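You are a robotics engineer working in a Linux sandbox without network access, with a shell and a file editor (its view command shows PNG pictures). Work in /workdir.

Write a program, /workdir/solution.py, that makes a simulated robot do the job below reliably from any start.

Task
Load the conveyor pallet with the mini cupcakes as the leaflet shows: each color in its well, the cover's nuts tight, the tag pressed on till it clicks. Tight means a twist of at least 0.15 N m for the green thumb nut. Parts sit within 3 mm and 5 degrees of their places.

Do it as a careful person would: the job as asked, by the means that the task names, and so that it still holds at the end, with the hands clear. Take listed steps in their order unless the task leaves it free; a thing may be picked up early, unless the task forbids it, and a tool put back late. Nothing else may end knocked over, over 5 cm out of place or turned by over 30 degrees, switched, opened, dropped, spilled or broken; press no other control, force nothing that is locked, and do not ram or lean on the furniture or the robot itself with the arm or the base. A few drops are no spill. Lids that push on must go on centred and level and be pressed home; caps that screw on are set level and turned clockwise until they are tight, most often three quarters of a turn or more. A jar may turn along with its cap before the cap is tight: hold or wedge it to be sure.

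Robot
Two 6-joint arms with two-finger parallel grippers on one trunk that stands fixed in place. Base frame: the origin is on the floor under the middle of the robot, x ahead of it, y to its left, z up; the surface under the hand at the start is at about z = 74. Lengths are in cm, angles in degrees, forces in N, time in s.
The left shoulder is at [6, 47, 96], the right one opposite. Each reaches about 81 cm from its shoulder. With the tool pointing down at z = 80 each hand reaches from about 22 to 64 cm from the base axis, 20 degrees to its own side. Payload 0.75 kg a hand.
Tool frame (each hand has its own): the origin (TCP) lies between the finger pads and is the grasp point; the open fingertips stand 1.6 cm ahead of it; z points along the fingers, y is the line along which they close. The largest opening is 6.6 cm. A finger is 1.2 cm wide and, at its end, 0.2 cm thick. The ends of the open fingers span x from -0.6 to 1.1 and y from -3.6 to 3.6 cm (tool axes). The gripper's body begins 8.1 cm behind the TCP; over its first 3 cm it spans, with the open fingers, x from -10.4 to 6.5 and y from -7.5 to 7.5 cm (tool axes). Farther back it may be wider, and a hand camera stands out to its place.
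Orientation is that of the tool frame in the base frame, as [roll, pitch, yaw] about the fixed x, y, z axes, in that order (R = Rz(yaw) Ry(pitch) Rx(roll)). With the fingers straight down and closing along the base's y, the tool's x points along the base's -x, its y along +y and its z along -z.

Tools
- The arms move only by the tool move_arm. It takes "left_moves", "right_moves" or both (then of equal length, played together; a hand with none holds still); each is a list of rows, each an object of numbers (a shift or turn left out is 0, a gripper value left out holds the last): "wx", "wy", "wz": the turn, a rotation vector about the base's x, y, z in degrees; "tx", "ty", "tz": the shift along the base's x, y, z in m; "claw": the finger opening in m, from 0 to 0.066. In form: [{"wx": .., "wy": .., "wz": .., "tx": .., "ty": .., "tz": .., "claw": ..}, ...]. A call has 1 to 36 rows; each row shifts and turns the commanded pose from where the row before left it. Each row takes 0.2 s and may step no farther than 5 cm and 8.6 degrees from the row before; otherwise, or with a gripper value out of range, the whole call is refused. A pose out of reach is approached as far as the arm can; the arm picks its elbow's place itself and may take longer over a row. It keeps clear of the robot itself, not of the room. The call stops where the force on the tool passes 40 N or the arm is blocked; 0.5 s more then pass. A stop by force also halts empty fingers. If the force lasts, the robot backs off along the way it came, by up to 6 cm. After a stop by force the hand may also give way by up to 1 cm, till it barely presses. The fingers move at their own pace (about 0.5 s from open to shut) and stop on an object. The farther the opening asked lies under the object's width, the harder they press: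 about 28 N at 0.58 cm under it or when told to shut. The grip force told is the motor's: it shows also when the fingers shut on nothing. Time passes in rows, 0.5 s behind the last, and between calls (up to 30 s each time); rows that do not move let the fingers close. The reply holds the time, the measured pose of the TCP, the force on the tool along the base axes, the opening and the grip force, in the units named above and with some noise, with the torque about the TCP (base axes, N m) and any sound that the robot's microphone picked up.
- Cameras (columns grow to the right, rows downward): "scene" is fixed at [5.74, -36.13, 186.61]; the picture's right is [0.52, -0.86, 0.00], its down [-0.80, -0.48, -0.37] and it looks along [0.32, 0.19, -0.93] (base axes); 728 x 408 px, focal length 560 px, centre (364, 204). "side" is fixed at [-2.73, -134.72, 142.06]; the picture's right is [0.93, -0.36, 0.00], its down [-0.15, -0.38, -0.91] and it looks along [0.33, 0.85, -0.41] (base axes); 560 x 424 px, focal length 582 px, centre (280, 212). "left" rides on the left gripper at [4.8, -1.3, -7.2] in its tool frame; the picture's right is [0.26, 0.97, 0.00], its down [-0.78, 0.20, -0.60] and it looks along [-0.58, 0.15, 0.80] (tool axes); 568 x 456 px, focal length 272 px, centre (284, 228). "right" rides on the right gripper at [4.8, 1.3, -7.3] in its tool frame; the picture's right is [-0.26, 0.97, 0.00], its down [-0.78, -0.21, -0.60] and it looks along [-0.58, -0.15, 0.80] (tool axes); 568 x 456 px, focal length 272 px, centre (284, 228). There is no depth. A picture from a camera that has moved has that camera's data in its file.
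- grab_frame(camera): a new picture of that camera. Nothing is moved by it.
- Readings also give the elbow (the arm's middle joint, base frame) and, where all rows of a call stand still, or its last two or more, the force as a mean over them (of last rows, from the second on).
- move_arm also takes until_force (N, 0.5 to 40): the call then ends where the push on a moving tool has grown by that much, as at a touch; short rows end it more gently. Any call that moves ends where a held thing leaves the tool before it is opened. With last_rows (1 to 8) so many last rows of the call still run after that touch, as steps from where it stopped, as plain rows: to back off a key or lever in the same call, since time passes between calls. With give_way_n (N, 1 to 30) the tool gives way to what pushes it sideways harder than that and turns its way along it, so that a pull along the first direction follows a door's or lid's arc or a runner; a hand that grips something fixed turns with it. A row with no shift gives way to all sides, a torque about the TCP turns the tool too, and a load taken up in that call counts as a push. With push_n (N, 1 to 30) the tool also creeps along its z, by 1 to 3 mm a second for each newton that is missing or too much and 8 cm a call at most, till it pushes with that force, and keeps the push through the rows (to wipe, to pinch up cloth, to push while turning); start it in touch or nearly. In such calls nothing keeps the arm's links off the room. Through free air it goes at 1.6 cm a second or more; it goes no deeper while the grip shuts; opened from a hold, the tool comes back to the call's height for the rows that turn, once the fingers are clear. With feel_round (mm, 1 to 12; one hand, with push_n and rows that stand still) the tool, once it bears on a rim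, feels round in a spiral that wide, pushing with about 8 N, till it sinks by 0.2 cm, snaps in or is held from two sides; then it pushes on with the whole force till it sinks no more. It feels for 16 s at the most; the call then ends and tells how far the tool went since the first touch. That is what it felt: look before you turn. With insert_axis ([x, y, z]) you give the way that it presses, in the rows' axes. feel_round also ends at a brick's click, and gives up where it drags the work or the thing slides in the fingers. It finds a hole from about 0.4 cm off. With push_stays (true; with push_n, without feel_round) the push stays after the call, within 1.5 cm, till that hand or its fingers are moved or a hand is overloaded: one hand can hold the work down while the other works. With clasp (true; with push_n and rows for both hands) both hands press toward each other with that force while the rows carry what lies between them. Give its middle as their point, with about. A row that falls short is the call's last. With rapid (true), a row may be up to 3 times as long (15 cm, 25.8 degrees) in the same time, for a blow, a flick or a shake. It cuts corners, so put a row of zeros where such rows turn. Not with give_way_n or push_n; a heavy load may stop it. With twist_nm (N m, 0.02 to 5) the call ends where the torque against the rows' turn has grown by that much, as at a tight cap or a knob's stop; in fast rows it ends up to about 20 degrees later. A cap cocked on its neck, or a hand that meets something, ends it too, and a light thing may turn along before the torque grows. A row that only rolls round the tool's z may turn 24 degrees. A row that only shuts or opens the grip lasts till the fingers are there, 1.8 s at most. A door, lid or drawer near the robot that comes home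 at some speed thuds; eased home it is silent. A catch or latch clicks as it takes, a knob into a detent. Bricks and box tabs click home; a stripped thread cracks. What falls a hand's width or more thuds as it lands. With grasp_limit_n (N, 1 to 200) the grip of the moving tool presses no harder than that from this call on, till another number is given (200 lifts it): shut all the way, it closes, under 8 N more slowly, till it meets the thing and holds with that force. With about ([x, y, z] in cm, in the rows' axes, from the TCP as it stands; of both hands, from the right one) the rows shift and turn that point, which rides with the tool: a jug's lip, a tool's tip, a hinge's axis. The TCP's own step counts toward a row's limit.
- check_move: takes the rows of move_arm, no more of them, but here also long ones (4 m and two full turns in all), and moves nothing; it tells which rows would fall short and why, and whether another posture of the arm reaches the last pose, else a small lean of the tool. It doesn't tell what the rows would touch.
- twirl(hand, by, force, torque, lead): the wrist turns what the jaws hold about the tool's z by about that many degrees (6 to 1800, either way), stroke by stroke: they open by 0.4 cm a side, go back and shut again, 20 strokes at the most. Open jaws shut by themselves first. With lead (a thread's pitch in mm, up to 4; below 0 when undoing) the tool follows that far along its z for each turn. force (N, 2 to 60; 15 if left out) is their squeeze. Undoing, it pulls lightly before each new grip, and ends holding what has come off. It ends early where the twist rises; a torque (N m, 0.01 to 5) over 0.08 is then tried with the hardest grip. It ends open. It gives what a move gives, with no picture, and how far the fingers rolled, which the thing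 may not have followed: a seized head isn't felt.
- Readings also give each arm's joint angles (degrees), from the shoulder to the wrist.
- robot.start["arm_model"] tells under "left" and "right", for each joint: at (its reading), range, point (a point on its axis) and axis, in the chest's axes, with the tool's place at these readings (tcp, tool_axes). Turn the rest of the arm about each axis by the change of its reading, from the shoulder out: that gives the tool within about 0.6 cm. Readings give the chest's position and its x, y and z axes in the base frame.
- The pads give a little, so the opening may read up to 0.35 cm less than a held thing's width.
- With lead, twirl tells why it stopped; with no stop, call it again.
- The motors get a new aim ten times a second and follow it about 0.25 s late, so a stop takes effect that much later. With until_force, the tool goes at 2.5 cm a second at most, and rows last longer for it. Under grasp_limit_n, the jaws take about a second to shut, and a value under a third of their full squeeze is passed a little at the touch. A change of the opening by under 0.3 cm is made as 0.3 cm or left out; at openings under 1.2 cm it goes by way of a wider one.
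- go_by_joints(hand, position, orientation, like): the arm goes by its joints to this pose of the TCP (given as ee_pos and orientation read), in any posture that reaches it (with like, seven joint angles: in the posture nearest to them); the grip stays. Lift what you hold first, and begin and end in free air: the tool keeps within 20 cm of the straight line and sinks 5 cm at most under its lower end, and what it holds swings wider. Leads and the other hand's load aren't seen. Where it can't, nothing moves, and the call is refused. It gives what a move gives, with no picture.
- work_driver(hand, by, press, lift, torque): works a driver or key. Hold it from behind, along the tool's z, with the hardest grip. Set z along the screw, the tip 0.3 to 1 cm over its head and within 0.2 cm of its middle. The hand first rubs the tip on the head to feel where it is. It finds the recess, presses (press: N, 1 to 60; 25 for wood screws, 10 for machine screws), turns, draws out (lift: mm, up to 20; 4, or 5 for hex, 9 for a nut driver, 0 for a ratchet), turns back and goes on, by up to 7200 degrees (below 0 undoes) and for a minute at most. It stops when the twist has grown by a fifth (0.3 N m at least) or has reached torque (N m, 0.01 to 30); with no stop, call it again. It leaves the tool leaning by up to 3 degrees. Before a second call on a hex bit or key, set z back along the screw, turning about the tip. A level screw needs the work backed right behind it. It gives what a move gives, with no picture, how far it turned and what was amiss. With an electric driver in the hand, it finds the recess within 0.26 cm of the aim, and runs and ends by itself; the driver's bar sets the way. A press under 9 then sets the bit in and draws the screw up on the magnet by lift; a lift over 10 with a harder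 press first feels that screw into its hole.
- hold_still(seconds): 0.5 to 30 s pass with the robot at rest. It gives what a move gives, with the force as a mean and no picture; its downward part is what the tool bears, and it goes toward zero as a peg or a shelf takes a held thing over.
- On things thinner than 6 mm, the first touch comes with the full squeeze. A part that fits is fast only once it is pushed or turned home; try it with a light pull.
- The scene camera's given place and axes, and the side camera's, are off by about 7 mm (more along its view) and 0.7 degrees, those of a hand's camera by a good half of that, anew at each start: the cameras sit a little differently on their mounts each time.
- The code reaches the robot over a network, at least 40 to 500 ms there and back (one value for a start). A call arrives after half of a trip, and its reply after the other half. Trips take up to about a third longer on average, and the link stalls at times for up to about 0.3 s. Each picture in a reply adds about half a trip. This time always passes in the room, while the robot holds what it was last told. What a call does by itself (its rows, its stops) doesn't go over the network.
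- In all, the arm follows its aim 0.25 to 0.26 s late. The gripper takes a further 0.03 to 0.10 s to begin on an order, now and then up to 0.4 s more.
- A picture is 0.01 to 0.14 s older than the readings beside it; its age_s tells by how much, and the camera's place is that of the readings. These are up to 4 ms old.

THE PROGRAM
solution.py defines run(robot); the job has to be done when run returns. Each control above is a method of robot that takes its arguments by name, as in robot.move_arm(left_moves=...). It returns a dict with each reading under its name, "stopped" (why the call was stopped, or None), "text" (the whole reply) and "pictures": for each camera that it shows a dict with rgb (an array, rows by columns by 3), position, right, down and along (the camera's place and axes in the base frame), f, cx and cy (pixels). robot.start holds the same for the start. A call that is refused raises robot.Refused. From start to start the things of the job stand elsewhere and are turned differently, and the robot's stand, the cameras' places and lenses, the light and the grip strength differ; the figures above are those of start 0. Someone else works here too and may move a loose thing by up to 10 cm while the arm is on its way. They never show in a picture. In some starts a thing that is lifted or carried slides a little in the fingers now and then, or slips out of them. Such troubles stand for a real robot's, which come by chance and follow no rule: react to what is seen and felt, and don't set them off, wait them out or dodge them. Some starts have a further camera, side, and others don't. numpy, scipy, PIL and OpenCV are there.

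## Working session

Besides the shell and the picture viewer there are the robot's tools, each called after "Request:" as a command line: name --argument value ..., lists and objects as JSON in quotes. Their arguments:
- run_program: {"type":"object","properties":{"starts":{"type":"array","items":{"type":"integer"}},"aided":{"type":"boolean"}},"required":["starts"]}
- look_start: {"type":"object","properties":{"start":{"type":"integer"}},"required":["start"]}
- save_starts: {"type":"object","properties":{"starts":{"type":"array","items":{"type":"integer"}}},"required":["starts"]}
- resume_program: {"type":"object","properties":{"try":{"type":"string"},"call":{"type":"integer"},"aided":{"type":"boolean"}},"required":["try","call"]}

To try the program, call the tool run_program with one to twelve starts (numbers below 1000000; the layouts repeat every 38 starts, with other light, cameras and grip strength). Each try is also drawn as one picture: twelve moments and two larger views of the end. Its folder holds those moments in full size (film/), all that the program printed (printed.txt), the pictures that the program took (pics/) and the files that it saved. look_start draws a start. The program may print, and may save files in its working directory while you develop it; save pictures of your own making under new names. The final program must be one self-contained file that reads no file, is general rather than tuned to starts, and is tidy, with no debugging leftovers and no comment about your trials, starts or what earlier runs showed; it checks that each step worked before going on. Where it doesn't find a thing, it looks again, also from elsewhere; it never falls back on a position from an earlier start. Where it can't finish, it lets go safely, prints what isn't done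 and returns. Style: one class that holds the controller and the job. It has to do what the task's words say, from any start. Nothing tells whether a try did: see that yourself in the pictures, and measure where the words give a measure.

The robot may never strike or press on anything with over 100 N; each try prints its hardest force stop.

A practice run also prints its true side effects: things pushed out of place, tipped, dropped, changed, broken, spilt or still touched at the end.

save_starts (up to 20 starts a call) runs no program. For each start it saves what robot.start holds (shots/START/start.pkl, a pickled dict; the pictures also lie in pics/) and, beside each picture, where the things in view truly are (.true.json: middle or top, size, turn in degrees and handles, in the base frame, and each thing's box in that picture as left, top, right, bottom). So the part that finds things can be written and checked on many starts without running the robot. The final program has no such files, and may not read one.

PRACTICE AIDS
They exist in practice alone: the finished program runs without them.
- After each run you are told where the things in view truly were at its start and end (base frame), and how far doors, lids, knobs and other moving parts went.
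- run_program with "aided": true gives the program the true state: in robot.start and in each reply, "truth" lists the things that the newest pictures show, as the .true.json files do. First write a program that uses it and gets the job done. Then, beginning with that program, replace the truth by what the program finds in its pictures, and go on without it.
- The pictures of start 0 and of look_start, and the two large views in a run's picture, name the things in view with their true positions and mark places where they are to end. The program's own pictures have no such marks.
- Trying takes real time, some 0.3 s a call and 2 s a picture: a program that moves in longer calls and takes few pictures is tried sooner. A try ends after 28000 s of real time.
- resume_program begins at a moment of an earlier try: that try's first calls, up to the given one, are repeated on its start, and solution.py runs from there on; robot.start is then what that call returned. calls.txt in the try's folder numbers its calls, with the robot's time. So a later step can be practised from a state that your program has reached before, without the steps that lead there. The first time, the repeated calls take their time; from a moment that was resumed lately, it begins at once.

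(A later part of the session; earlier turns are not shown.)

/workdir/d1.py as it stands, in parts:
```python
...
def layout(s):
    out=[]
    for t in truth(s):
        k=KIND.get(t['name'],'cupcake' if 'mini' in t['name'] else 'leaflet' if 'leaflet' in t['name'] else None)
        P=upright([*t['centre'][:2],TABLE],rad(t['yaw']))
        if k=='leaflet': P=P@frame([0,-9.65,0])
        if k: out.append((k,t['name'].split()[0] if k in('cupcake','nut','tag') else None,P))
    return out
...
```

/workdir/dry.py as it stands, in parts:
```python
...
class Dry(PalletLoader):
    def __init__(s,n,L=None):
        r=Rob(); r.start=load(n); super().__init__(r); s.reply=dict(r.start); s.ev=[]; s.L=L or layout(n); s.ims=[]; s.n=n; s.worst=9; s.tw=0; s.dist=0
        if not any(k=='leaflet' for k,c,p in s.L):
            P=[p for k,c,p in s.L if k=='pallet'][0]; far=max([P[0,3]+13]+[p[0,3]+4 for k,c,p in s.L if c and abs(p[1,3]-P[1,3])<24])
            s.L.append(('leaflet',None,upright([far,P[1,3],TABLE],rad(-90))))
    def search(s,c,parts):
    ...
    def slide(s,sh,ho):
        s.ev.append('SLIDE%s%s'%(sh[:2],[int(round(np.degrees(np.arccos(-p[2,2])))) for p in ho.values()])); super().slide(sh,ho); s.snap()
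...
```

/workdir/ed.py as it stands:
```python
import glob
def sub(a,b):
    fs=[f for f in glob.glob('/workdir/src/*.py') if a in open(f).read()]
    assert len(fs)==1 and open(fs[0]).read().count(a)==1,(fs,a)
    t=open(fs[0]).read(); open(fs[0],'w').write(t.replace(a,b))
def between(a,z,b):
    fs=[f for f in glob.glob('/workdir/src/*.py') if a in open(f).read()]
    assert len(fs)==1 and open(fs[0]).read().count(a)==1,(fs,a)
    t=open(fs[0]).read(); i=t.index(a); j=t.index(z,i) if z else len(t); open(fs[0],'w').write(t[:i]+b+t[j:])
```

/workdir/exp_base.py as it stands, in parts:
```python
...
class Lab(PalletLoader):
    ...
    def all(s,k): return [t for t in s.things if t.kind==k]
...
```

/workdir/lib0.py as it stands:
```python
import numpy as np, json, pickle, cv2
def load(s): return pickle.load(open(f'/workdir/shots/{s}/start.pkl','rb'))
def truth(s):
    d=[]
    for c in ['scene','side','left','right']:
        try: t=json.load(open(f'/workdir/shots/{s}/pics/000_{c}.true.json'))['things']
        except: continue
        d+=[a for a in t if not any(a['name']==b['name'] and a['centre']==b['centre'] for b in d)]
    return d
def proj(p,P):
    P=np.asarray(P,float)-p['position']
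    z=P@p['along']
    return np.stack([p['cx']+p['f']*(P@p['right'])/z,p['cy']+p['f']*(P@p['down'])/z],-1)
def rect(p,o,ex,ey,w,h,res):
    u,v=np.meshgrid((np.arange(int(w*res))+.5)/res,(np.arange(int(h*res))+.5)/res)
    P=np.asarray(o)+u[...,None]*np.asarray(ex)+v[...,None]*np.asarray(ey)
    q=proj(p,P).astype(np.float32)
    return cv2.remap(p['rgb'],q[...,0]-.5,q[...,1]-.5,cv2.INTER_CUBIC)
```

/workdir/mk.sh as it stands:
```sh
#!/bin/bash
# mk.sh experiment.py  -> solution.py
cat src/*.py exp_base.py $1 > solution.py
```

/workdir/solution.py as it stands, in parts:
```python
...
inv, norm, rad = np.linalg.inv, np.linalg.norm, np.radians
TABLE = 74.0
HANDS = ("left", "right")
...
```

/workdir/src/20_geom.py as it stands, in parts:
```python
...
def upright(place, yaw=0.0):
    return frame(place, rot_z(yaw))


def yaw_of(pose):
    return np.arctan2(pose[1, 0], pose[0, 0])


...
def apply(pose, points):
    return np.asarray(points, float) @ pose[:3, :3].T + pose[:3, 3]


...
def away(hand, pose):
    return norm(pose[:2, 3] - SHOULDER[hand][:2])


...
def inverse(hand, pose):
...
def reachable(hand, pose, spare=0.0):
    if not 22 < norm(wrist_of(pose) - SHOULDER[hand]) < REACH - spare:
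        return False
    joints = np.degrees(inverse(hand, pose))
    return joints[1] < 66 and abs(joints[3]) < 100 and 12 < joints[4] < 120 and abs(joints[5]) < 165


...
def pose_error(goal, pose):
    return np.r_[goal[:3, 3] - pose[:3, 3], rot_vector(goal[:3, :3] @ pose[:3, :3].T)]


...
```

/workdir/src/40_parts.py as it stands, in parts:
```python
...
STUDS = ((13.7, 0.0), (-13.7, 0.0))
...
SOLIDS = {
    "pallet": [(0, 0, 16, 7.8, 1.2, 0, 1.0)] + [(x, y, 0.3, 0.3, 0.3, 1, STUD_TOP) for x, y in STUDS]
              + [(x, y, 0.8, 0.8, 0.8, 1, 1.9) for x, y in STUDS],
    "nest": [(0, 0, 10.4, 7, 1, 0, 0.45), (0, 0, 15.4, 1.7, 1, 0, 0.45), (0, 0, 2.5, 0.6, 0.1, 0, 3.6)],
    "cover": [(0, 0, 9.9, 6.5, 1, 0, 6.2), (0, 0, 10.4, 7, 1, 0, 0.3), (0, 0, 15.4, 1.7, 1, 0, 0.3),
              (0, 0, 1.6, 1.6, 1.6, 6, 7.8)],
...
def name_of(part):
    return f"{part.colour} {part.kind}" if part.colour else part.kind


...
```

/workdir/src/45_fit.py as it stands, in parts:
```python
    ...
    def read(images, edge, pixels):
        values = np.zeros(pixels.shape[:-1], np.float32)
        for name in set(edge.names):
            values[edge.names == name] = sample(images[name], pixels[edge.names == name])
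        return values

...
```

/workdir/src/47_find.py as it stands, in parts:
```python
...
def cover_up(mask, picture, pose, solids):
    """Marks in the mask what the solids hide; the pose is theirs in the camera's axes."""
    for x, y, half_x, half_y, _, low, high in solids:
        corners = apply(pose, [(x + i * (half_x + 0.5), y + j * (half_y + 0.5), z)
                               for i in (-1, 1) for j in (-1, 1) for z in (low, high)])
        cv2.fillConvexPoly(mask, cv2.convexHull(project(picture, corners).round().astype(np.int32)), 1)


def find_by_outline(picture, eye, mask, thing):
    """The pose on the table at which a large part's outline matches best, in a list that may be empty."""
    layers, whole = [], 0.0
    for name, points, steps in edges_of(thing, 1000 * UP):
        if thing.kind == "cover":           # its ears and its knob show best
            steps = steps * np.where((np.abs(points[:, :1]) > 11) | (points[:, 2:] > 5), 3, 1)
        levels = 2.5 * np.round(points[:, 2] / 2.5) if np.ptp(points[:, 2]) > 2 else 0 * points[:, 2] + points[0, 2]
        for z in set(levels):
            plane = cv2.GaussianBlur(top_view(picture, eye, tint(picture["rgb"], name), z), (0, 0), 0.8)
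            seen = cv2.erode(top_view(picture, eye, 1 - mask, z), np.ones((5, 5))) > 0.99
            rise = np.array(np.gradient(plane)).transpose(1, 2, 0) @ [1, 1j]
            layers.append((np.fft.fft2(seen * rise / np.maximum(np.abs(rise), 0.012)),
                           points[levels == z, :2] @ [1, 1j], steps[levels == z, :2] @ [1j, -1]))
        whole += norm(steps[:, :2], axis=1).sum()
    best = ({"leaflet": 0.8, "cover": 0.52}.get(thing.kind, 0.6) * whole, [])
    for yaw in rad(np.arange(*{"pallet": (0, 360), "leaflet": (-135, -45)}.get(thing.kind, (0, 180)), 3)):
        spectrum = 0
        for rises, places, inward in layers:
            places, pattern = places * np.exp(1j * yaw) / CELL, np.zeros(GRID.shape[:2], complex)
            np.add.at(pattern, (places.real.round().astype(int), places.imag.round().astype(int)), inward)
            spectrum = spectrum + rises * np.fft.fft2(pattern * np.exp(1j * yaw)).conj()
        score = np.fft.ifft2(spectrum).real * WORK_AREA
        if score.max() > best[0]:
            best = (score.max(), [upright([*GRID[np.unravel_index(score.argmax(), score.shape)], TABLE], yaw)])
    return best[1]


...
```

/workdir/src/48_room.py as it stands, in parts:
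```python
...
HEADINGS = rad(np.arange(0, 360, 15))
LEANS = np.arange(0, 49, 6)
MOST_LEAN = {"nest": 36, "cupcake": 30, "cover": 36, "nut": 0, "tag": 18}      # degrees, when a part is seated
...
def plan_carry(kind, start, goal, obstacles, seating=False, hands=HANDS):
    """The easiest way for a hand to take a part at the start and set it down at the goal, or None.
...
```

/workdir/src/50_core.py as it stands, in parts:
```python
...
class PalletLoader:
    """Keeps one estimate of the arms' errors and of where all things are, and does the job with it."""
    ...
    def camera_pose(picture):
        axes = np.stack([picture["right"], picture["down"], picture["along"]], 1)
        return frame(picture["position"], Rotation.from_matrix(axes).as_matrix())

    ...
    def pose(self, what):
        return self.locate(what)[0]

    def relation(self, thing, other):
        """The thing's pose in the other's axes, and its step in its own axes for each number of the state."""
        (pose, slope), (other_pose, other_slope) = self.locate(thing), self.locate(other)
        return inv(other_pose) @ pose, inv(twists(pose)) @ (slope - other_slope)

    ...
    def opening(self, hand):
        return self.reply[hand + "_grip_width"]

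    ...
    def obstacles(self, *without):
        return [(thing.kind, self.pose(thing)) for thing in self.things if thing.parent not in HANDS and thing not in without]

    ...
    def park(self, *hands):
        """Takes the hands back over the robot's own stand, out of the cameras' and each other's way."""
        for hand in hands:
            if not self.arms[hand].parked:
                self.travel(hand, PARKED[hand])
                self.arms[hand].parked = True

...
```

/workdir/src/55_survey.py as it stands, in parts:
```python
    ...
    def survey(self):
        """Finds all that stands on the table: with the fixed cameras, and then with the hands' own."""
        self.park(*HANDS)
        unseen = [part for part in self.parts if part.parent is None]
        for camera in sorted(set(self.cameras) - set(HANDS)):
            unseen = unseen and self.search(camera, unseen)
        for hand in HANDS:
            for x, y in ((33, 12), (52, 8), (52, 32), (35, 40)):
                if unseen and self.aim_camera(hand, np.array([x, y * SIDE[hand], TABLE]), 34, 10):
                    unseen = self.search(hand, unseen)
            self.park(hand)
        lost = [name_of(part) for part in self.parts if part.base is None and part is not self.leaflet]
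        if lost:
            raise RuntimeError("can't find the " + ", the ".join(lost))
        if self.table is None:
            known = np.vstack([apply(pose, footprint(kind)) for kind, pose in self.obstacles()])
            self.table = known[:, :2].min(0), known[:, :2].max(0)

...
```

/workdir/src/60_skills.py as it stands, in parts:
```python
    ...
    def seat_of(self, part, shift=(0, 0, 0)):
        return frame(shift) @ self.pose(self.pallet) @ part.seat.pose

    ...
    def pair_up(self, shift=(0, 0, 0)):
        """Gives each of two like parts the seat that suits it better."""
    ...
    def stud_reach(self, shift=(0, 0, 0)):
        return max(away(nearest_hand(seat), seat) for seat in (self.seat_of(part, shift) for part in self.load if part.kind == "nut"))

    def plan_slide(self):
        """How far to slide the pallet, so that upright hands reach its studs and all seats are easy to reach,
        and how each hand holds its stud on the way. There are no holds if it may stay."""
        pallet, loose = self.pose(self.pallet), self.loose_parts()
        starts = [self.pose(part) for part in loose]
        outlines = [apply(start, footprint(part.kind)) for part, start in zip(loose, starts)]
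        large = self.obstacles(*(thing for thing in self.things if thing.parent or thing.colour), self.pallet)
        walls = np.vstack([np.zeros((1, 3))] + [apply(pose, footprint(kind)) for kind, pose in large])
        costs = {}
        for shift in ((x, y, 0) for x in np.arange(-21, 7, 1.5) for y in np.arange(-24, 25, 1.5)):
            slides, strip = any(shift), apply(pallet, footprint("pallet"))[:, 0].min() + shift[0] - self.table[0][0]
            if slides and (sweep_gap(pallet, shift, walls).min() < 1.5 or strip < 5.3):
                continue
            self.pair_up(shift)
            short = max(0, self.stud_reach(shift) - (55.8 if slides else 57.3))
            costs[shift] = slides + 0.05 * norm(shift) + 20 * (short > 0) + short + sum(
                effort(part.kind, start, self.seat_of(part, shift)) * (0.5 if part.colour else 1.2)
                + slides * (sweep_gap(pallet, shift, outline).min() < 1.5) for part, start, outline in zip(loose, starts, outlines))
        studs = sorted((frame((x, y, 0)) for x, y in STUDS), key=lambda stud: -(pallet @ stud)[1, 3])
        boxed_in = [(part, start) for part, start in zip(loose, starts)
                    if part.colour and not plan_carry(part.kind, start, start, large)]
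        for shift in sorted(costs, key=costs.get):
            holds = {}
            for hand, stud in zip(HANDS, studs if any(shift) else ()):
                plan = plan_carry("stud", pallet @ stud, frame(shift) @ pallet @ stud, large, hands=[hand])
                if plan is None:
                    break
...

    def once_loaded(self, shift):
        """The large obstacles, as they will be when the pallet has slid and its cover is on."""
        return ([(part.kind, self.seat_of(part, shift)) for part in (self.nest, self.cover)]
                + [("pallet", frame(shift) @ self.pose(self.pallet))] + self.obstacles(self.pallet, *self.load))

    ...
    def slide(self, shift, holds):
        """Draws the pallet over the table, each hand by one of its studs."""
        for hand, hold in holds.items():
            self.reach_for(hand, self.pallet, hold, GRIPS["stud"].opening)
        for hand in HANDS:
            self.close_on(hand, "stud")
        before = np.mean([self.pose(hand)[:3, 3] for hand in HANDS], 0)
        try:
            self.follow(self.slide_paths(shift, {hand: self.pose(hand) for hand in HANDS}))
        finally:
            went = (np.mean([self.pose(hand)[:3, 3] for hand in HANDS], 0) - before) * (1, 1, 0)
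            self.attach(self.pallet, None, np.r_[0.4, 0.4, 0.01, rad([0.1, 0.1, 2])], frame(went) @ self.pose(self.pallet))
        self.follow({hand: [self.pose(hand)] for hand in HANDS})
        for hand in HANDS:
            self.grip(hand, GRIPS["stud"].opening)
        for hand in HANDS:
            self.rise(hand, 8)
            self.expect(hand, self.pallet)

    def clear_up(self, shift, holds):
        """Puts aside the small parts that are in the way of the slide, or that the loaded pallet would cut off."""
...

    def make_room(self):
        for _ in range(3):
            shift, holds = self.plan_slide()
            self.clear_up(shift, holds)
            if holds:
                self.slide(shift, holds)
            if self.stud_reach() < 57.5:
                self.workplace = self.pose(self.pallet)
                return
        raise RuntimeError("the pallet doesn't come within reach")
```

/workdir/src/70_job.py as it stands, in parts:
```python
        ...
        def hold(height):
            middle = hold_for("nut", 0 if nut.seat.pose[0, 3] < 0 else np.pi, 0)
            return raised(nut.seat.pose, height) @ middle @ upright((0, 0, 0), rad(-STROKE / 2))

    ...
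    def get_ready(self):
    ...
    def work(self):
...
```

```bash
cd /workdir && kill -- -$(cat /tmp/bash_jobs.1000/0584e0f55fdb/pid); cat v/d0.txt v/d1.txt | sed -E 's/\([0-5]\.[0-9]\)//g' | cut -c1-230
```

```text
0 18s gr*:L0 SLIDE[-3.  9.][12, 0] ne:R0 pi:R18 wh:R6 br:R0 wh:L0 br:R6 pi:R0 co:L18 gr:R0 gr*:L30(6.7) gr:L0 or:R6 
1 20s gr*:L0 SLIDE[-3.   7.5][6, 0] ne:R0 pi:R6 br:R0 wh:R0 wh:L0 br:R6 pi:R0 co:L12 gr:L0 gr:R0 or:R12 
2 14s SLIDE[-7.5  3. ][12, 0] ne:R6 wh:L6 br:L0 pi:R0 pi:L18 br:R18 wh:R0 co:L18 gr:L0 gr*:L12 gr:R0 or*:R0 or:L12 
3 20s br*:L0 br*:R0 SLIDE[-10.5  -1.5][0, 6] ne:R6 wh:R12 pi:L6 br:R0 br:L0 wh:L0 pi:R0 co:L12 gr:L0 gr*:L0 gr:R0 or:R12 
4 27s br*:L0 wh*:R0 pi*:R0 SLIDE[-7.5 -7.5][0, 0] ne:R0 br:R6 wh:R6 pi:L0 pi:R0 wh:L0 br:L6 co:L6 gr:L0 gr*:L0 gr:R0 or*:R36(7.4) or:R6 
5 28s wh*:L0 br*:R0 pi*:R6 gr*:L0 gr*:L0 SLIDE[-13.5  10.5][24, 0] ne:R0 wh:L24 pi:R6 br:R0 wh:L0 br:R6 pi:R0 co:L12 gr:R0 gr:L0 or:R6 
6 20s br*:L0 wh*:R0 SLIDE[-10.5   0. ][12, 0] ne:R0 pi:L24 wh:R6 br:R0 br:L6 wh:L0 pi:R0 co:L18 gr:L0 gr*:L0 gr:R0 or:R6 
7 19s br*:L0 SLIDE[-3.  6.][0, 0] ne:R0 wh:R0 pi:L0 br:R0 wh:L0 br:L0 pi:R0 co:L6 gr:L0 gr*:L12 gr:R0 or:R12 
8 23s br*:L0 br*:R0 wh*:R0 SLIDE[-9.   1.5][6, 0] ne:R0 pi:R18 wh:R6 br:R0 br:L6 wh:L0 pi:R0 co:L12 gr:L0 gr:R0 or:R12 
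9 21s br*:R0 wh*:R0 SLIDE[-9.  3.][6, 0] ne:R0 pi:R12 br:R0 wh:R0 wh:L0 br:R6 pi:R0 co:L18 gr:R0 gr:L0 or:R6 
10 17s gr*:L0 SLIDE[-1.5  4.5][0, 0] ne:R0 pi:R18 wh:R6 br:R0 br:R6 wh:L0 pi:R0 co:L18 gr:R0 gr:L0 or:R6 
11 23s br*:L0 wh*:R0 gr*:R36(8.9) SLIDE[-10.5  -1.5][0, 0] ne:R6 pi:L24 wh:L0 br:R0 pi:R0 wh:L0 br:L6 co:L0 gr:R0 gr:L0 or:R6 
12 21s br*:L0 br*:R0 or*:R0 SLIDE[-9.   1.5][6, 0] ne:R0 pi:R18 wh:R6 br:R0 br:L6 wh:L0 pi:R0 co:L12 gr:L0 gr*:L18 gr:R0 or:R6 
13 21s br*:R0 br*:R0 pi*:R0 gr*:R0 SLIDE[-12.   3.][24, 0] ne:R0 wh:R18 pi:R6 br:R0 wh:L12 br:R6 pi:R0 co:L30 gr:R0 gr:L0 or:R6 
14 24s wh*:R0 br*:R0 pi*:R0 SLIDE[-12.   3.][24, 0] ne:R0 pi:R6 br:R0 wh:R0 wh:R0 br:R6 pi:R0 co:L24 gr*:L24 gr:L0 gr*:L0 gr:R0 or:R6 
15 19s wh*:R0 gr*:L0 gr*:R42(9.6) SLIDE[-4.5  3. ][6, 0] ne:R0 pi:R18 wh:R6 br:R0 wh:L0 br:R6 pi:R0 co:L24 gr:L0 gr:R0 or:R18 
16 21s br*:R0 wh*:R0 pi*:R0 or*:L6 SLIDE[-9.   4.5][12, 0] ne:R6 pi:L6 wh:R6 br:R0 br:L6 wh:L0 pi:R0 co:L18 gr*:L30(6.5) gr:R0 gr*:L12 gr:L0 or:R6 
17 19s gr*:L0 SLIDE[-3.  10.5][12, 0] ne:R0 pi:R18 wh:R6 br:R0 wh:L0 br:R6 pi:R0 co:L18 gr:L0 gr*:L18(6.7) gr:R0 or:R6 
18 21s gr*:L0 gr*:R0 SLIDE[-6.  9.][24, 0] ne:R6 pi:R24 wh:R12 br:R0 wh:L0 br:R6 pi:R0 co:L24 gr:L0 gr:R0 or:R6 
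19 19s br*:L0 SLIDE[-9.   1.5][0, 0] ne:R0 pi:R18 wh:R6 br:R0 br:L0 wh:L0 pi:R0 co:L6 gr:R0 gr:L0 or:R6 
20 17s gr*:R36(8.8) SLIDE[-3.   1.5][0, 0] ne:R0 br:R12 pi:R12 wh:R0 wh:L0 br:R6 pi:R0 co:L24 gr:R0 gr*:L24 gr:L0 or:R6 
21 23s br*:R6 or*:R0 SLIDE[-12.   -4.5][0, 0] ne:R0 pi:L0 br:R0 wh:R0 wh:L0 br:L0 pi:R0 co:L6 gr:L0 gr*:L0 gr:R0 or:R6 
22 24s br*:L0 wh*:R0 pi*:R0 SLIDE[-7.5  1.5][12, 0] ne:R6 pi:L18 wh:R12 br:R0 br:R6 wh:L0 pi:R0 co:L18 gr:L0 gr*:L0 gr:R0 or:R6 
23 19s wh*:L0 gr*:L0 SLIDE[-6.  3.][12, 0] ne:R0 pi:R18 wh:R6 br:R0 wh:L0 br:R6 pi:R0 co:L24 gr:L0 gr*:L30(7.1) gr:R0 or:R6 
24 17s SLIDE[-1.5 -1.5][0, 0] HANDS 1.8 HANDS 2.2 ne:R0 pi:R18 wh:R6 br:R0 wh:L0 br:R6 pi:R0 co:L24 gr:L0 gr*:L0 gr:R0 or:R6 
25 20s pi*:R0 SLIDE[-3.  -1.5][0, 0] ne:R6 pi:L24 wh:R18 br:R0 br:L12 pi:R0 wh:L0 co:L24 gr:R0 gr:L0 or:R6 
26 19s gr*:L36(7.9) SLIDE[-1.5  3. ][0, 0] ne:R0 pi:R18 wh:R6 br:R0 wh:L0 br:R6 pi:R0 co:L24 gr:L0 gr:R0 or:R18 
27 19s br*:L0 wh*:L0 pi*:L18 SLIDE[-9.  0.][0, 0] ne:R12 br:L24 wh:L12 pi:L0 wh:L0 br:L0 pi:R0 co:L6 gr*:L24 gr:R0 gr:L0 or*:L36(7.2) or:R6 
28 21s br*:R0 br*:R0 SLIDE[-12.    1.5][12, 0] ne:R0 pi:R0 br:R0 wh:R0 wh:L0 br:R6 pi:R0 co:L24 gr:L0 gr*:L6 gr:R0 or:R6 
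29 326s  
    At 0 s: the pallet doesn't come within reach | At 0 s: the pallet doesn't come within reach | At 0 s: the pallet doesn't come within reach | At 0 s: the pallet doesn't come within reach | At 0 s: the pallet doesn't come within
30 18s br*:R0 br*:R0 pi*:R0 SLIDE[-9.   4.5][18, 0] ne:R0 pi:R12 wh:R0 br:R0 wh:L0 br:R6 pi:R0 co:L18 gr:L0 gr*:L12 gr:R0 or*:R24 or:R6 
31 29s br*:R0 wh*:R0 or*:R0 SLIDE[-12.   3.][48, 0] br*:L0 gr*:R48(12.0) SLIDE[-1.5 13.5][12, 0] ne:R0 pi:R18 wh:R6 br:R0 wh:L18 br:L6 pi:R0 co:L12 gr:R0 gr:L0 or:R6 
```

```bash
cd /workdir && cat > d6.py <<'E'
from d1 import *
from lib0 import load
out={}
for s in range(38):
    p=load(s)['pictures']['scene']; eye=PalletLoader.camera_pose(p); L=layout(s); P=[q for k,c,q in L if k=='pallet'][0]
    mask=np.zeros(p['rgb'].shape[:2],np.uint8); cover_up(mask,p,inv(eye)@P,SOLIDS['pallet'])
    r=find_by_outline(p,eye,mask,SimpleNamespace(kind='leaflet',colour=None)); t=[q for k,c,q in L if k=='leaflet']
    print(s,P[:2,3],r and (r[0][:2,3],round(np.degrees(yaw_of(r[0])))),t and t[0][:2,3])
    if r: out[s]=r[0]
pickle.dump(out,open('leaflets.pkl','wb'))
E
python3 d6.py | cut -c1-110; cat > d4.py <<'E'
from dry import *
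d=Dry(29); d.get_ready(); n=max((p for p in d.load if p.kind=='nut'),key=lambda p:d.pose(p)[0,3]); P=d.pose(n); print(P[:2,3],[away(h,P) for h in HANDS])
for name,obs in [('none',[])]+[(k,[(k,p)]) for k,p in d.obstacles() if k in('cover','pallet','leaflet')]:
    r=plan_carry('nut',P,P,obs); print(name,r and (r.cost,r.hand,np.degrees(np.arccos(-r.hold[2,2]))))
E
python3 d4.py
```

```text
0 [ 46.6 -13.2] (array([ 20. , -14.5]), -90) [ 61.35 -17.07]
1 [ 41.5 -13.5] [] [59.25 -6.8 ]
2 [53.8 -4.6] (array([69., -1.]), -93) []
3 [53.1  1. ] (array([67.,  2.]), -90) []
4 [46.5  6.5] (array([61.5, 17.5]), -96) [61.   18.41]
5 [ 50.  -16.7] (array([ 65.5, -14.5]), -90) []
6 [54.4 -2.8] (array([69.5, -7.5]), -84) []
7 [42.3 -7.8] (array([ 59. , -12.5]), -84) [ 59.96 -12.21]
8 [51.  -3.6] (array([67. , -6.5]), -93) []
9 [49.7 -7.8] (array([65. , -8.5]), -96) [63.72 -6.92]
10 [46.5 -8.5] (array([62.5,  1. ]), -105) [61.96  0.41]
11 [50.1  3.7] (array([65. ,  5.5]), -96) []
12 [52.1 -3.8] (array([66.5, -4. ]), -90) []
13 [ 53.6 -13.1] (array([ 68. , -19.5]), -84) [ 68.62 -18.78]
14 [ 53.8 -11.7] (array([68.5, -3.5]), -96) []
15 [50.3 -7.7] (array([70., -9.]), -87) []
16 [53.  -7.8] (array([71., -4.]), -90) []
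17 [ 47.8 -14.4] [] [60.05 -5.4 ]
18 [ 52.  -12.9] (array([ 66.5, -20. ]), -93) []
19 [48.5 -3.3] (array([64.5, -4.5]), -84) [64.1  -2.11]
20 [46.5 -8.5] (array([67., -4.]), -93) []
21 [49.7  1.2] (array([61.5, -4.5]), -90) []
22 [52.9 -4.4] (array([69.5, -7. ]), -81) []
23 [51.5 -8.5] (array([ 67.5, -17. ]), -75) []
24 [46.5 -3.5] (array([ 59.5, -10.5]), -90) [59.95 -9.6 ]
25 [50.4 -1.3] (array([65.5, -8.5]), -81) []
26 [46.5 -8.5] (array([69.5, -6. ]), -90) []
27 [51.5  1.5] (array([69.5,  3.5]), -84) []
28 [ 49.3 -12.3] (array([ 64., -24.]), -90) []
29 [46.5 -9.9] (array([ 66.5, -13.5]), -90) []
30 [ 52.  -10.2] (array([70., -7.]), -87) []
31 [ 55.3 -19.3] (array([ 69.5, -18. ]), -99) []
32 [53.8 -6.8] (array([65.5,  5. ]), -96) []
33 [56.8 -4.8] (array([ 73., -10.]), -96) []
34 [59.9 -3. ] (array([ 75.5, -10.5]), -96) []
35 [ 56.5 -13.5] (array([ 75., -15.]), -90) [ 73.15 -17.1 ]
36 [46.5  6.5] (array([65.5, 12.5]), -90) [64.65 11.7 ]
37 [ 46.5 -13.5] (array([ 64.5, -23. ]), -93) [ 63.36 -23.56]
[60.6  1. ] [np.float64(71.39439753930276), np.float64(72.6991059092201)]
none None
pallet None
leaflet None
cover None
```

```bash
cd /workdir && python3 - <<'E'
from ed import *
sub('joints[1] < 66 and','joints[1] < 68.3 and')
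sub('LEANS = np.arange(0, 49, 6)','LEANS = np.array([0, 6, 12, 18, 24, 30, 35, 39, 42, 45])')
sub('''        score = np.fft.ifft2(spectrum).real * WORK_AREA
''','''        score = np.fft.ifft2(spectrum).real * WORK_AREA * (thing.kind != "leaflet" or GRID[..., 0] > 45)
''')
between('        studs = sorted((frame','    def once_loaded','''        boxed_in = [(part.kind, start) for part, start in zip(loose, starts)
                    if part.colour and not plan_carry(part.kind, start, start, large)]
        choices = []
        for shift in sorted(costs, key=costs.get):
            holds = self.stud_holds(shift, large) if any(shift) else {}
            if holds is not None:
                plans = [plan_carry(part.kind, start, self.seat_of(part, shift), [], seating=True)
                         for part, start in zip(loose, starts) if not part.colour]
                plans += [plan_carry(kind, start, start, self.once_loaded(shift)) for kind, start in boxed_in]
                choices.append((costs[shift] + 15 * plans.count(None), shift, holds))
                if all(plans) or len(choices) > 30:
                    break
        _, shift, holds = min(choices)
        self.pair_up(shift)
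        return np.array(shift), holds

    def stud_holds(self, shift, obstacles):
        """Each hand's pose in the pallet's axes as it holds the stud on its side for a slide, or None."""
        pallet, holds = self.pose(self.pallet), {}
        for hand, stud in zip(HANDS, sorted((frame((x, y, 0)) for x, y in STUDS), key=lambda stud: -(pallet @ stud)[1, 3])):
            plan = plan_carry("stud", pallet @ stud, frame(shift) @ pallet @ stud, obstacles, hands=[hand])
            if plan is None:
                return None
            holds[hand] = stud @ plan.hold
        return holds

''')
E
python3 - <<'E'
t=open('/workdir/dry.py').read()
t=t.replace("s.L.append(('leaflet',None,upright([far,P[1,3],TABLE],rad(-90))))","s.L.append(('leaflet',None,pickle.load(open('leaflets.pkl','rb'))[n]))")
open('/workdir/dry.py','w').write(t)
E
(timeout 280 python3 dry.py 29 31 32 33 > v/d0.txt &  timeout 280 python3 dry.py 34 35 36 37 24 > v/d1.txt; wait); cat v/d0.txt v/d1.txt | sed -E 's/\([0-5]\.[0-9]\)//g' | cut -c1-230
```

```text
29 19s wh*:L0 gr*:L39(9.5) SLIDE[-1.5  4.5][6, 0] ne:R0 pi:R18 wh:R6 br:R0 wh:L0 br:R6 pi:R0 co:L24 gr:R0 gr:L0 or:R6 
31 35s br*:R0 pi*:R0 or*:R0 SLIDE[-7.5 -6. ][42, 0] ne:R0 pi:R0 wh:R0 br:R30 br:R0 pi:R0 wh*:L18 wh:R0 gr*:L39(8.7) gr*:L0 gr*:L0 gr*:L0 gr*:L0 gr*:L0 gr*:L0 gr*:L0 gr*:L0 gr*:L0 gr*:L0 gr*:L0 gr*:L0 gr*:L0 gr*:L0 
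    At 0 s: no hand can bring the cover to its place | At 0 s: no hand can bring the cover to its place | At 0 s: no hand can bring the cover to its place | At 0 s: no hand can bring the cover to its place | At 0 s: no hand can br
32 23s wh*:L6 br*:R0 pi*:R0 gr*:L6 gr*:R0 SLIDE[-10.5   4.5][12, 0] ne:R0 pi:R24 wh:L24 br:R0 wh:L0 br:R6 pi:R0 co:L12 gr:R0 gr:L0 or:R6 
33 19s br*:R12 br*:L6 wh*:R6 pi*:R0 SLIDE[-10.5   0. ][12, 6] ne:R6 pi:R24 wh:R12 br:R0 br:L18 wh:L0 pi:R0 co:L24 gr:L0 gr*:L30(6.5) gr:R0 or:R6 
34 25s br*:L0 br*:R6 wh*:R0 pi*:R0 pi*:R0 SLIDE[-13.5  -1.5][18, 12] ne:R6 pi:R24 wh:R12 br:R0 br:L18 wh:L0 pi:R0 co:L24 gr:L0 gr*:L18 gr:R0 or:R6 
35 25s wh*:R30 br*:R0 br*:R0 wh*:R0 gr*:R0 SLIDE[-10.5   9. ][30, 0] ne:R6 pi:R24 wh:R12 br:R0 wh:R12 br:R6 pi:R0 co:L24 gr:R0 gr:L0 or:R6 
36 18s pi*:R0 gr*:L24 SLIDE[-3. -9.][0, 0] ne:R0 br:R6 wh:R6 pi:L6 br:L6 wh:L0 pi:R0 co:L12 gr:R0 gr:L0 or:R6 
37 21s gr*:L0 gr*:L0 SLIDE[-3.  9.][12, 0] ne:R0 pi:R18 wh:R6 br:R0 wh:L0 br:R6 pi:R0 co:L18 gr:R0 gr:L0 or:R18 
24 16s SLIDE[-1.5 -1.5][0, 0] HANDS 1.8 HANDS 2.2 ne:R0 pi:R18 wh:R6 br:R0 wh:L0 br:R6 pi:R0 co:L24 gr:L0 gr*:L0 gr:R0 or:R6 
```

```bash
cd /workdir && python3 - <<'E'
from ed import *
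sub('''                choices.append((costs[shift] + 15 * plans.count(None), shift, holds))
''','''                choices.append((costs[shift] + 15 * plans.count(None), shift, holds, all(plans)))
''')
sub('''        _, shift, holds = min(choices)
        self.pair_up(shift)
        return np.array(shift), holds
''','''        _, shift, holds, suits = min(choices)
        self.pair_up(shift)
        return np.array(shift), holds, suits
''')
sub('''and how each hand holds its stud on the way. There are no holds if it may stay."""''','''how each hand holds its stud on the way (not at all if it may stay), and whether that place suits all parts."""''')
between('    def make_room',None,'''    def make_room(self):
        for _ in range(3):
            shift, holds, suits = self.plan_slide()
            self.clear_up(shift, holds)
            if holds:
                self.slide(shift, holds)
            if not holds or suits and self.stud_reach() < 57.5:
                break
        self.workplace = self.pose(self.pallet)
''')
sub('''        for hand, hold in holds.items():
            self.reach_for''','''        self.park(*HANDS)
        for hand, hold in holds.items():
            self.reach_for''')
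E
cat > exp_base.py <<'E'


import pickle,sys,time
np.set_printoptions(suppress=True,precision=2,linewidth=200)
KIND={'conveyor pallet':'pallet','nest plate':'nest','clear cover':'cover','green thumb nut':'nut','orange tag':'tag'}
MID={'cupcake':2.7,'nut':.8,'tag':.9,'nest':1.8,'cover':3.9,'pallet':1.9}
class Lab(PalletLoader):
    def __init__(s,robot):
        s.log=[]; s.out=open('log.txt','w'); s.truth=robot.start.get('truth'); s.npic=0; s.last_fit=None
        super().__init__(robot)
    def say(s,*a): print(*a,file=s.out,flush=True)
    def where(s):
        f=sys._getframe(2); n=[]
        while f and len(n)<4:
            if f.f_code.co_name not in('move','follow','look','expect','<listcomp>','<genexpr>','grab','play','wrapped','observe'): n.append(f.f_code.co_name)
            f=f.f_back
        return '<'.join(n[:3])
    def grab(s,c):
        r=s.robot.grab_frame(camera=c); p=r['pictures'][c]; s.truth=r.get('truth'); s.npic+=1
        s.log.append(dict(cam=c,n=s.npic,tag=s.where(),clock=r['clock'],pic={k:v for k,v in p.items() if k!='rgb'},truth=s.truth,fits=[],opening={h:s.opening(h) for h in HANDS}))
        s.note(); return p
    def note(s):
        e=s.log[-1]; e.update(eye=s.pose(s.cameras[e['cam']]),tools={h:s.pose(h) for h in HANDS},things=[(t.kind,t.colour,s.pose(t)) for t in s.things])
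    def off(s,t):
        T=[a for a in s.truth or [] if KIND.get(a['name'],'cupcake' if 'mini' in a['name'] else None)==t.kind and (not t.colour or t.colour in a['name'])]
        if not T: return ''
        m=apply(s.pose(t),[0,0,MID[t.kind]]); a=min(T,key=lambda a:norm(m-a['centre']))
        return 'true %s tilt %s off %s'%(a['centre'],a['tilt'],m-a['centre'])
    def observe(s,c,p,t):
        f=super().observe(c,p,t); l=s.last_fit; e=s.log[-1]
        M=s.relation(t,t.parent)[0] if t.parent else None
        s.say('   #%d'%s.npic,e['tag'].split('<')[0],c,name_of(t),'ok' if f else 'BAD',*(('p%.2f l%d s%.0f'%(l.part,l.length,l.surprise),) if l else ()),s.off(t),*(('rel',M[:3,3],'tl %.1f'%np.degrees(np.arccos(min(1,s.pose(t)[2,2])))) if t.parent else ()))
        e['fits'].append((t.kind,f,l and (l.edge.pixels.astype(np.float32),l.good,None))); s.note()
        return f
    def play(s,rows,**o):
        try: return super().play(rows,**o)
        finally:
            r=s.reply
            if r['stopped'] or r.get('heard') or 'heard' in r['text']: s.say('!!! t%.0f'%r['clock'],s.where(),r['stopped'],r.get('heard'),[l for l in r['text'].split('\n') if 'heard' in l])
    def follow(s,paths,free=False,**o):
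        r=super().follow(paths,free,**o)
        for h,ps in paths.items():
            e=pose_error(ps[-1],s.pose(h)); s.say('t%.0f'%r['clock'],s.where(),h,ps[-1][:3,3],'err',e[:3],np.degrees(e[3:]).round(1),'F',r[h+'_ft_force'],'w',r[h+'_grip_width'],'push %d'%s.arms[h].push if s.arms[h].push else '')
        return r
    def close_on(s,h,k):
        try: super().close_on(h,k)
        finally: s.say('GRIP',h,k,s.opening(h),s.reply[h+'_grasp_force'])
    def roll(s,h,*a):
        m=super().roll(h,*a); s.say('ROLL',h,a,m,'w',s.opening(h),'lag %.2f'%np.degrees(inverse(h,s.arms[h].command)[5]-s.arms[h].joints[5]),'F',s.reply[h+'_ft_force']); return m
    def withdraw(s): s.say('== WITHDRAW'); super().withdraw()
    def save(s): pickle.dump(s.log,open('log.pkl','wb'))
def traced(name):
    def wrapped(s,*a,**k):
        s.say('== %s t%.0f'%(name,s.reply['clock']),*[name_of(x) if hasattr(x,'kind') else '%s lean %.0f cost %.1f'%(x.hand,np.degrees(np.arccos(-x.hold[2,2])),x.cost) if hasattr(x,'hold') else x if isinstance(x,np.ndarray) else '' for x in a])
        try: return getattr(PalletLoader,name)(s,*a,**k)
        except Exception as e: s.say('== FAILED',name,repr(e)); raise
    setattr(Lab,name,wrapped)
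for n in 'survey calibrate take put_aside slide fit_plate seat_cupcake screw_on press_on'.split(): traced(n)
def run(robot):
    s=Lab(robot)
    try: s.work()
    finally: s.save()
E
echo > e0.py; ./mk.sh e0.py; python3 -c "import solution"; ls runs/014_start24/pics | head -8; timeout 200 python3 dry.py 31 24 | cut -c1-400
```

```text
000_left.json
000_left.png
000_right.json
000_right.png
000_scene.json
000_scene.png
000_side.json
000_side.png
31 40s br*:R0(0.7) pi*:R0(0.7) or*:R0(3.5) SLIDE[-7.5 -6. ][42, 0] ne:R0(1.8) br:R0(2.5) pi:R0(2.5) wh:R0(4.0) pi:R0(2.5) wh*:L18(1.7) wh:R0(2.5) br:R30(6.8) gr*:L39(8.7) gr*:L0(4.0) gr*:L0(4.0) gr*:L0(4.0) gr*:L0(4.0) gr*:L0(4.0) gr*:L0(4.0) gr*:L0(4.0) gr*:L0(4.0) gr*:L0(4.0) gr*:L0(4.0) gr*:L0(4.0) gr*:L0(4.0) gr*:L0(4.0) gr*:L0(4.0) 
    At 0 s: no hand can bring the cover to its place | At 0 s: no hand can bring the cover to its place | At 0 s: no hand can bring the cover to its place | At 0 s: no hand can bring the cover to its place | At 0 s: no hand can bring the cover to its place | Not done: cover, green nut, green nut, orange
24 15s SLIDE[-1.5 -1.5][0, 0] ne:R0(1.8) pi:R18(3.6) wh:R6(3.6) br:R0(2.5) wh:L0(2.5) br:R6(2.9) pi:R0(2.5) co:L24(3.8) gr:L0(3.5) gr*:L0(4.0) gr:R0(3.6) or:R6(3.5) 
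```

Request:
run_program --starts '[9]' --aided true

```text
start 9: the program crashed; ended at 13 s after 5 calls; force stops 0; side effects: none; picture: runs/016_start9/film.png
truly, at the start (base frame, cm): conveyor pallet middle [49.7, -7.8, 75.9], turned -94.0 degrees; nest plate middle [48.0, -44.2, 75.8], turned 13.0 degrees; pink mini cupcake middle [27.1, -27.2, 76.7], turned 177.0 degrees; white mini cupcake middle [30.8, 12.9, 76.7], turned -68.0 degrees; brown mini cupcake middle [33.2, -4.8, 76.7], turned -1.0 degrees; white mini cupcake middle [35.5, -11.6, 76.7], turned 24.0 degrees; brown mini cupcake middle [28.5, 2.6, 76.7], turned -38.0 degrees; pink mini cupcake middle [26.8, -20.1, 76.7], turned -85.0 degrees; clear cover middle [39.0, 33.7, 77.9], turned 157.0 degrees; green thumb nut middle [28.2, -13.9, 74.8], turned -113.0 degrees; green thumb nut middle [47.2, 14.5, 74.8], turned -149.0 degrees; orange tag middle [41.5, -30.1, 74.9], turned 151.0 degrees; cupcake pallet leaflet middle [73.3, -8.1, 87.3], turned -97.0 degrees
truly, at the end (base frame, cm): conveyor pallet middle [49.7, -7.8, 75.9], turned -94.0 degrees; nest plate middle [48.0, -44.2, 75.8], turned 13.0 degrees; pink mini cupcake middle [27.1, -27.2, 76.7], turned 177.0 degrees; white mini cupcake middle [30.8, 12.9, 76.7], turned -68.0 degrees; brown mini cupcake middle [33.2, -4.8, 76.7], turned -1.0 degrees; white mini cupcake middle [35.5, -11.6, 76.7], turned 24.0 degrees; brown mini cupcake middle [28.5, 2.6, 76.7], turned -38.0 degrees; pink mini cupcake middle [26.8, -20.1, 76.7], turned -85.0 degrees; clear cover middle [39.0, 33.7, 77.9], turned 157.0 degrees; green thumb nut middle [28.2, -13.9, 74.8], turned -113.0 degrees; green thumb nut middle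 [47.2, 14.5, 74.8], turned -149.0 degrees; orange tag middle [41.5, -30.1, 74.9], turned 151.0 degrees
Traceback (most recent call last):
  File "solution.py", line 1501, in run
    try: s.work()
         ~~~~~~^^
  File "solution.py", line 1429, in work
    if self.attempt(self.get_ready):
       ~~~~~~~~~~~~^^^^^^^^^^^^^^^^
  File "solution.py", line 1422, in attempt
    step(*arguments)
    ~~~~^^^^^^^^^^^^
  File "solution.py", line 1377, in get_ready
    self.survey()
    ~~~~~~~~~~~^^
  File "solution.py", line 1495, in wrapped
    try: return getattr(PalletLoader,name)(s,*a,**k)
                ~~~~~~~~~~~~~~~~~~~~~~~~~~^^^^^^^^^^
  File "solution.py", line 982, in survey
    unseen = unseen and self.search(camera, unseen)
                        ~~~~~~~~~~~^^^^^^^^^^^^^^^^
  File "solution.py", line 966, in search
    picture, unseen = self.grab(camera), []
                      ~~~~~~~~~^^^^^^^^
  File "solution.py", line 1460, in grab
    s.log.append(dict(cam=c,n=s.npic,tag=s.where(),clock=r['clock'],pic={k:v for k,v in p.items() if k!='rgb'},truth=s.truth,fits=[],opening={h:s.opening(h) for h in HANDS}))
                                                         ~^^^^^^^^^
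KeyError: 'clock'
```

```bash
cd /workdir && wc -l src/*.py && sed -i "s/clock=r\['clock'\],pic/clock=s.reply['clock'],pic/" exp_base.py && ./mk.sh e0.py; ls runs/016_start9/pics
```

```text
   31 src/10_head.py
  174 src/20_geom.py
   71 src/30_vision.py
   99 src/40_parts.py
   91 src/45_fit.py
   73 src/47_find.py
  120 src/48_room.py
  281 src/50_core.py
   67 src/55_survey.py
  241 src/60_skills.py
  188 src/70_job.py
    4 src/90_run.py
 1440 total
000_left.json
000_left.png
000_right.json
000_right.png
000_scene.json
000_scene.png
000_side.json
000_side.png
007_scene.json
007_scene.png
```

Request:
run_program --starts '[9]' --aided true

```text
start 9: the program ran to its end; ended at 236 s after 96 calls; force stops 0; side effects: none; picture: runs/017_start9/film.png
truly, at the start (base frame, cm): conveyor pallet middle [49.7, -7.8, 75.9], turned -94.0 degrees; nest plate middle [48.0, -44.2, 75.8], turned 13.0 degrees; pink mini cupcake middle [27.1, -27.2, 76.7], turned 177.0 degrees; white mini cupcake middle [30.8, 12.9, 76.7], turned -68.0 degrees; brown mini cupcake middle [33.2, -4.8, 76.7], turned -1.0 degrees; white mini cupcake middle [35.5, -11.6, 76.7], turned 24.0 degrees; brown mini cupcake middle [28.5, 2.6, 76.7], turned -38.0 degrees; pink mini cupcake middle [26.8, -20.1, 76.7], turned -85.0 degrees; clear cover middle [39.0, 33.7, 77.9], turned 157.0 degrees; green thumb nut middle [28.2, -13.9, 74.8], turned -113.0 degrees; green thumb nut middle [47.2, 14.5, 74.8], turned -149.0 degrees; orange tag middle [41.5, -30.1, 74.9], turned 151.0 degrees; cupcake pallet leaflet middle [73.3, -8.1, 87.3], turned -97.0 degrees
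truly, at the end (base frame, cm): conveyor pallet middle [49.7, -7.8, 75.9], turned -94.0 degrees; nest plate middle [48.0, -44.2, 75.8], turned 13.0 degrees; pink mini cupcake middle [27.1, -27.2, 76.7], turned 177.0 degrees; white mini cupcake middle [30.8, 12.9, 76.7], turned -68.0 degrees; brown mini cupcake middle [38.3, -2.1, 76.7], turned 11.0 degrees; white mini cupcake middle [35.5, -11.6, 76.7], turned 24.0 degrees; brown mini cupcake middle [28.5, 2.6, 76.7], turned -38.0 degrees; pink mini cupcake middle [26.8, -20.1, 76.7], turned -85.0 degrees; clear cover middle [39.0, 33.7, 77.9], turned 157.0 degrees; green thumb nut middle [28.2, -13.9, 74.8], turned -113.0 degrees; green thumb nut middle [47.2, 14.5, 74.8], turned -149.0 degrees; orange tag middle [41.5, -30.1, 74.9], turned 151.0 degrees
At 76 s: the brown cupcake isn't where it should be
At 112 s: the brown cupcake has left the fingers
At 151 s: the right hand has no hold of the cupcake
At 191 s: the brown cupcake has left the fingers
At 227 s: the brown cupcake has left the fingers
Not done: nest, pink cupcake, white cupcake, brown cupcake, white cupcake, brown cupcake, pink cupcake, cover, green nut, green nut, orange tag
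```

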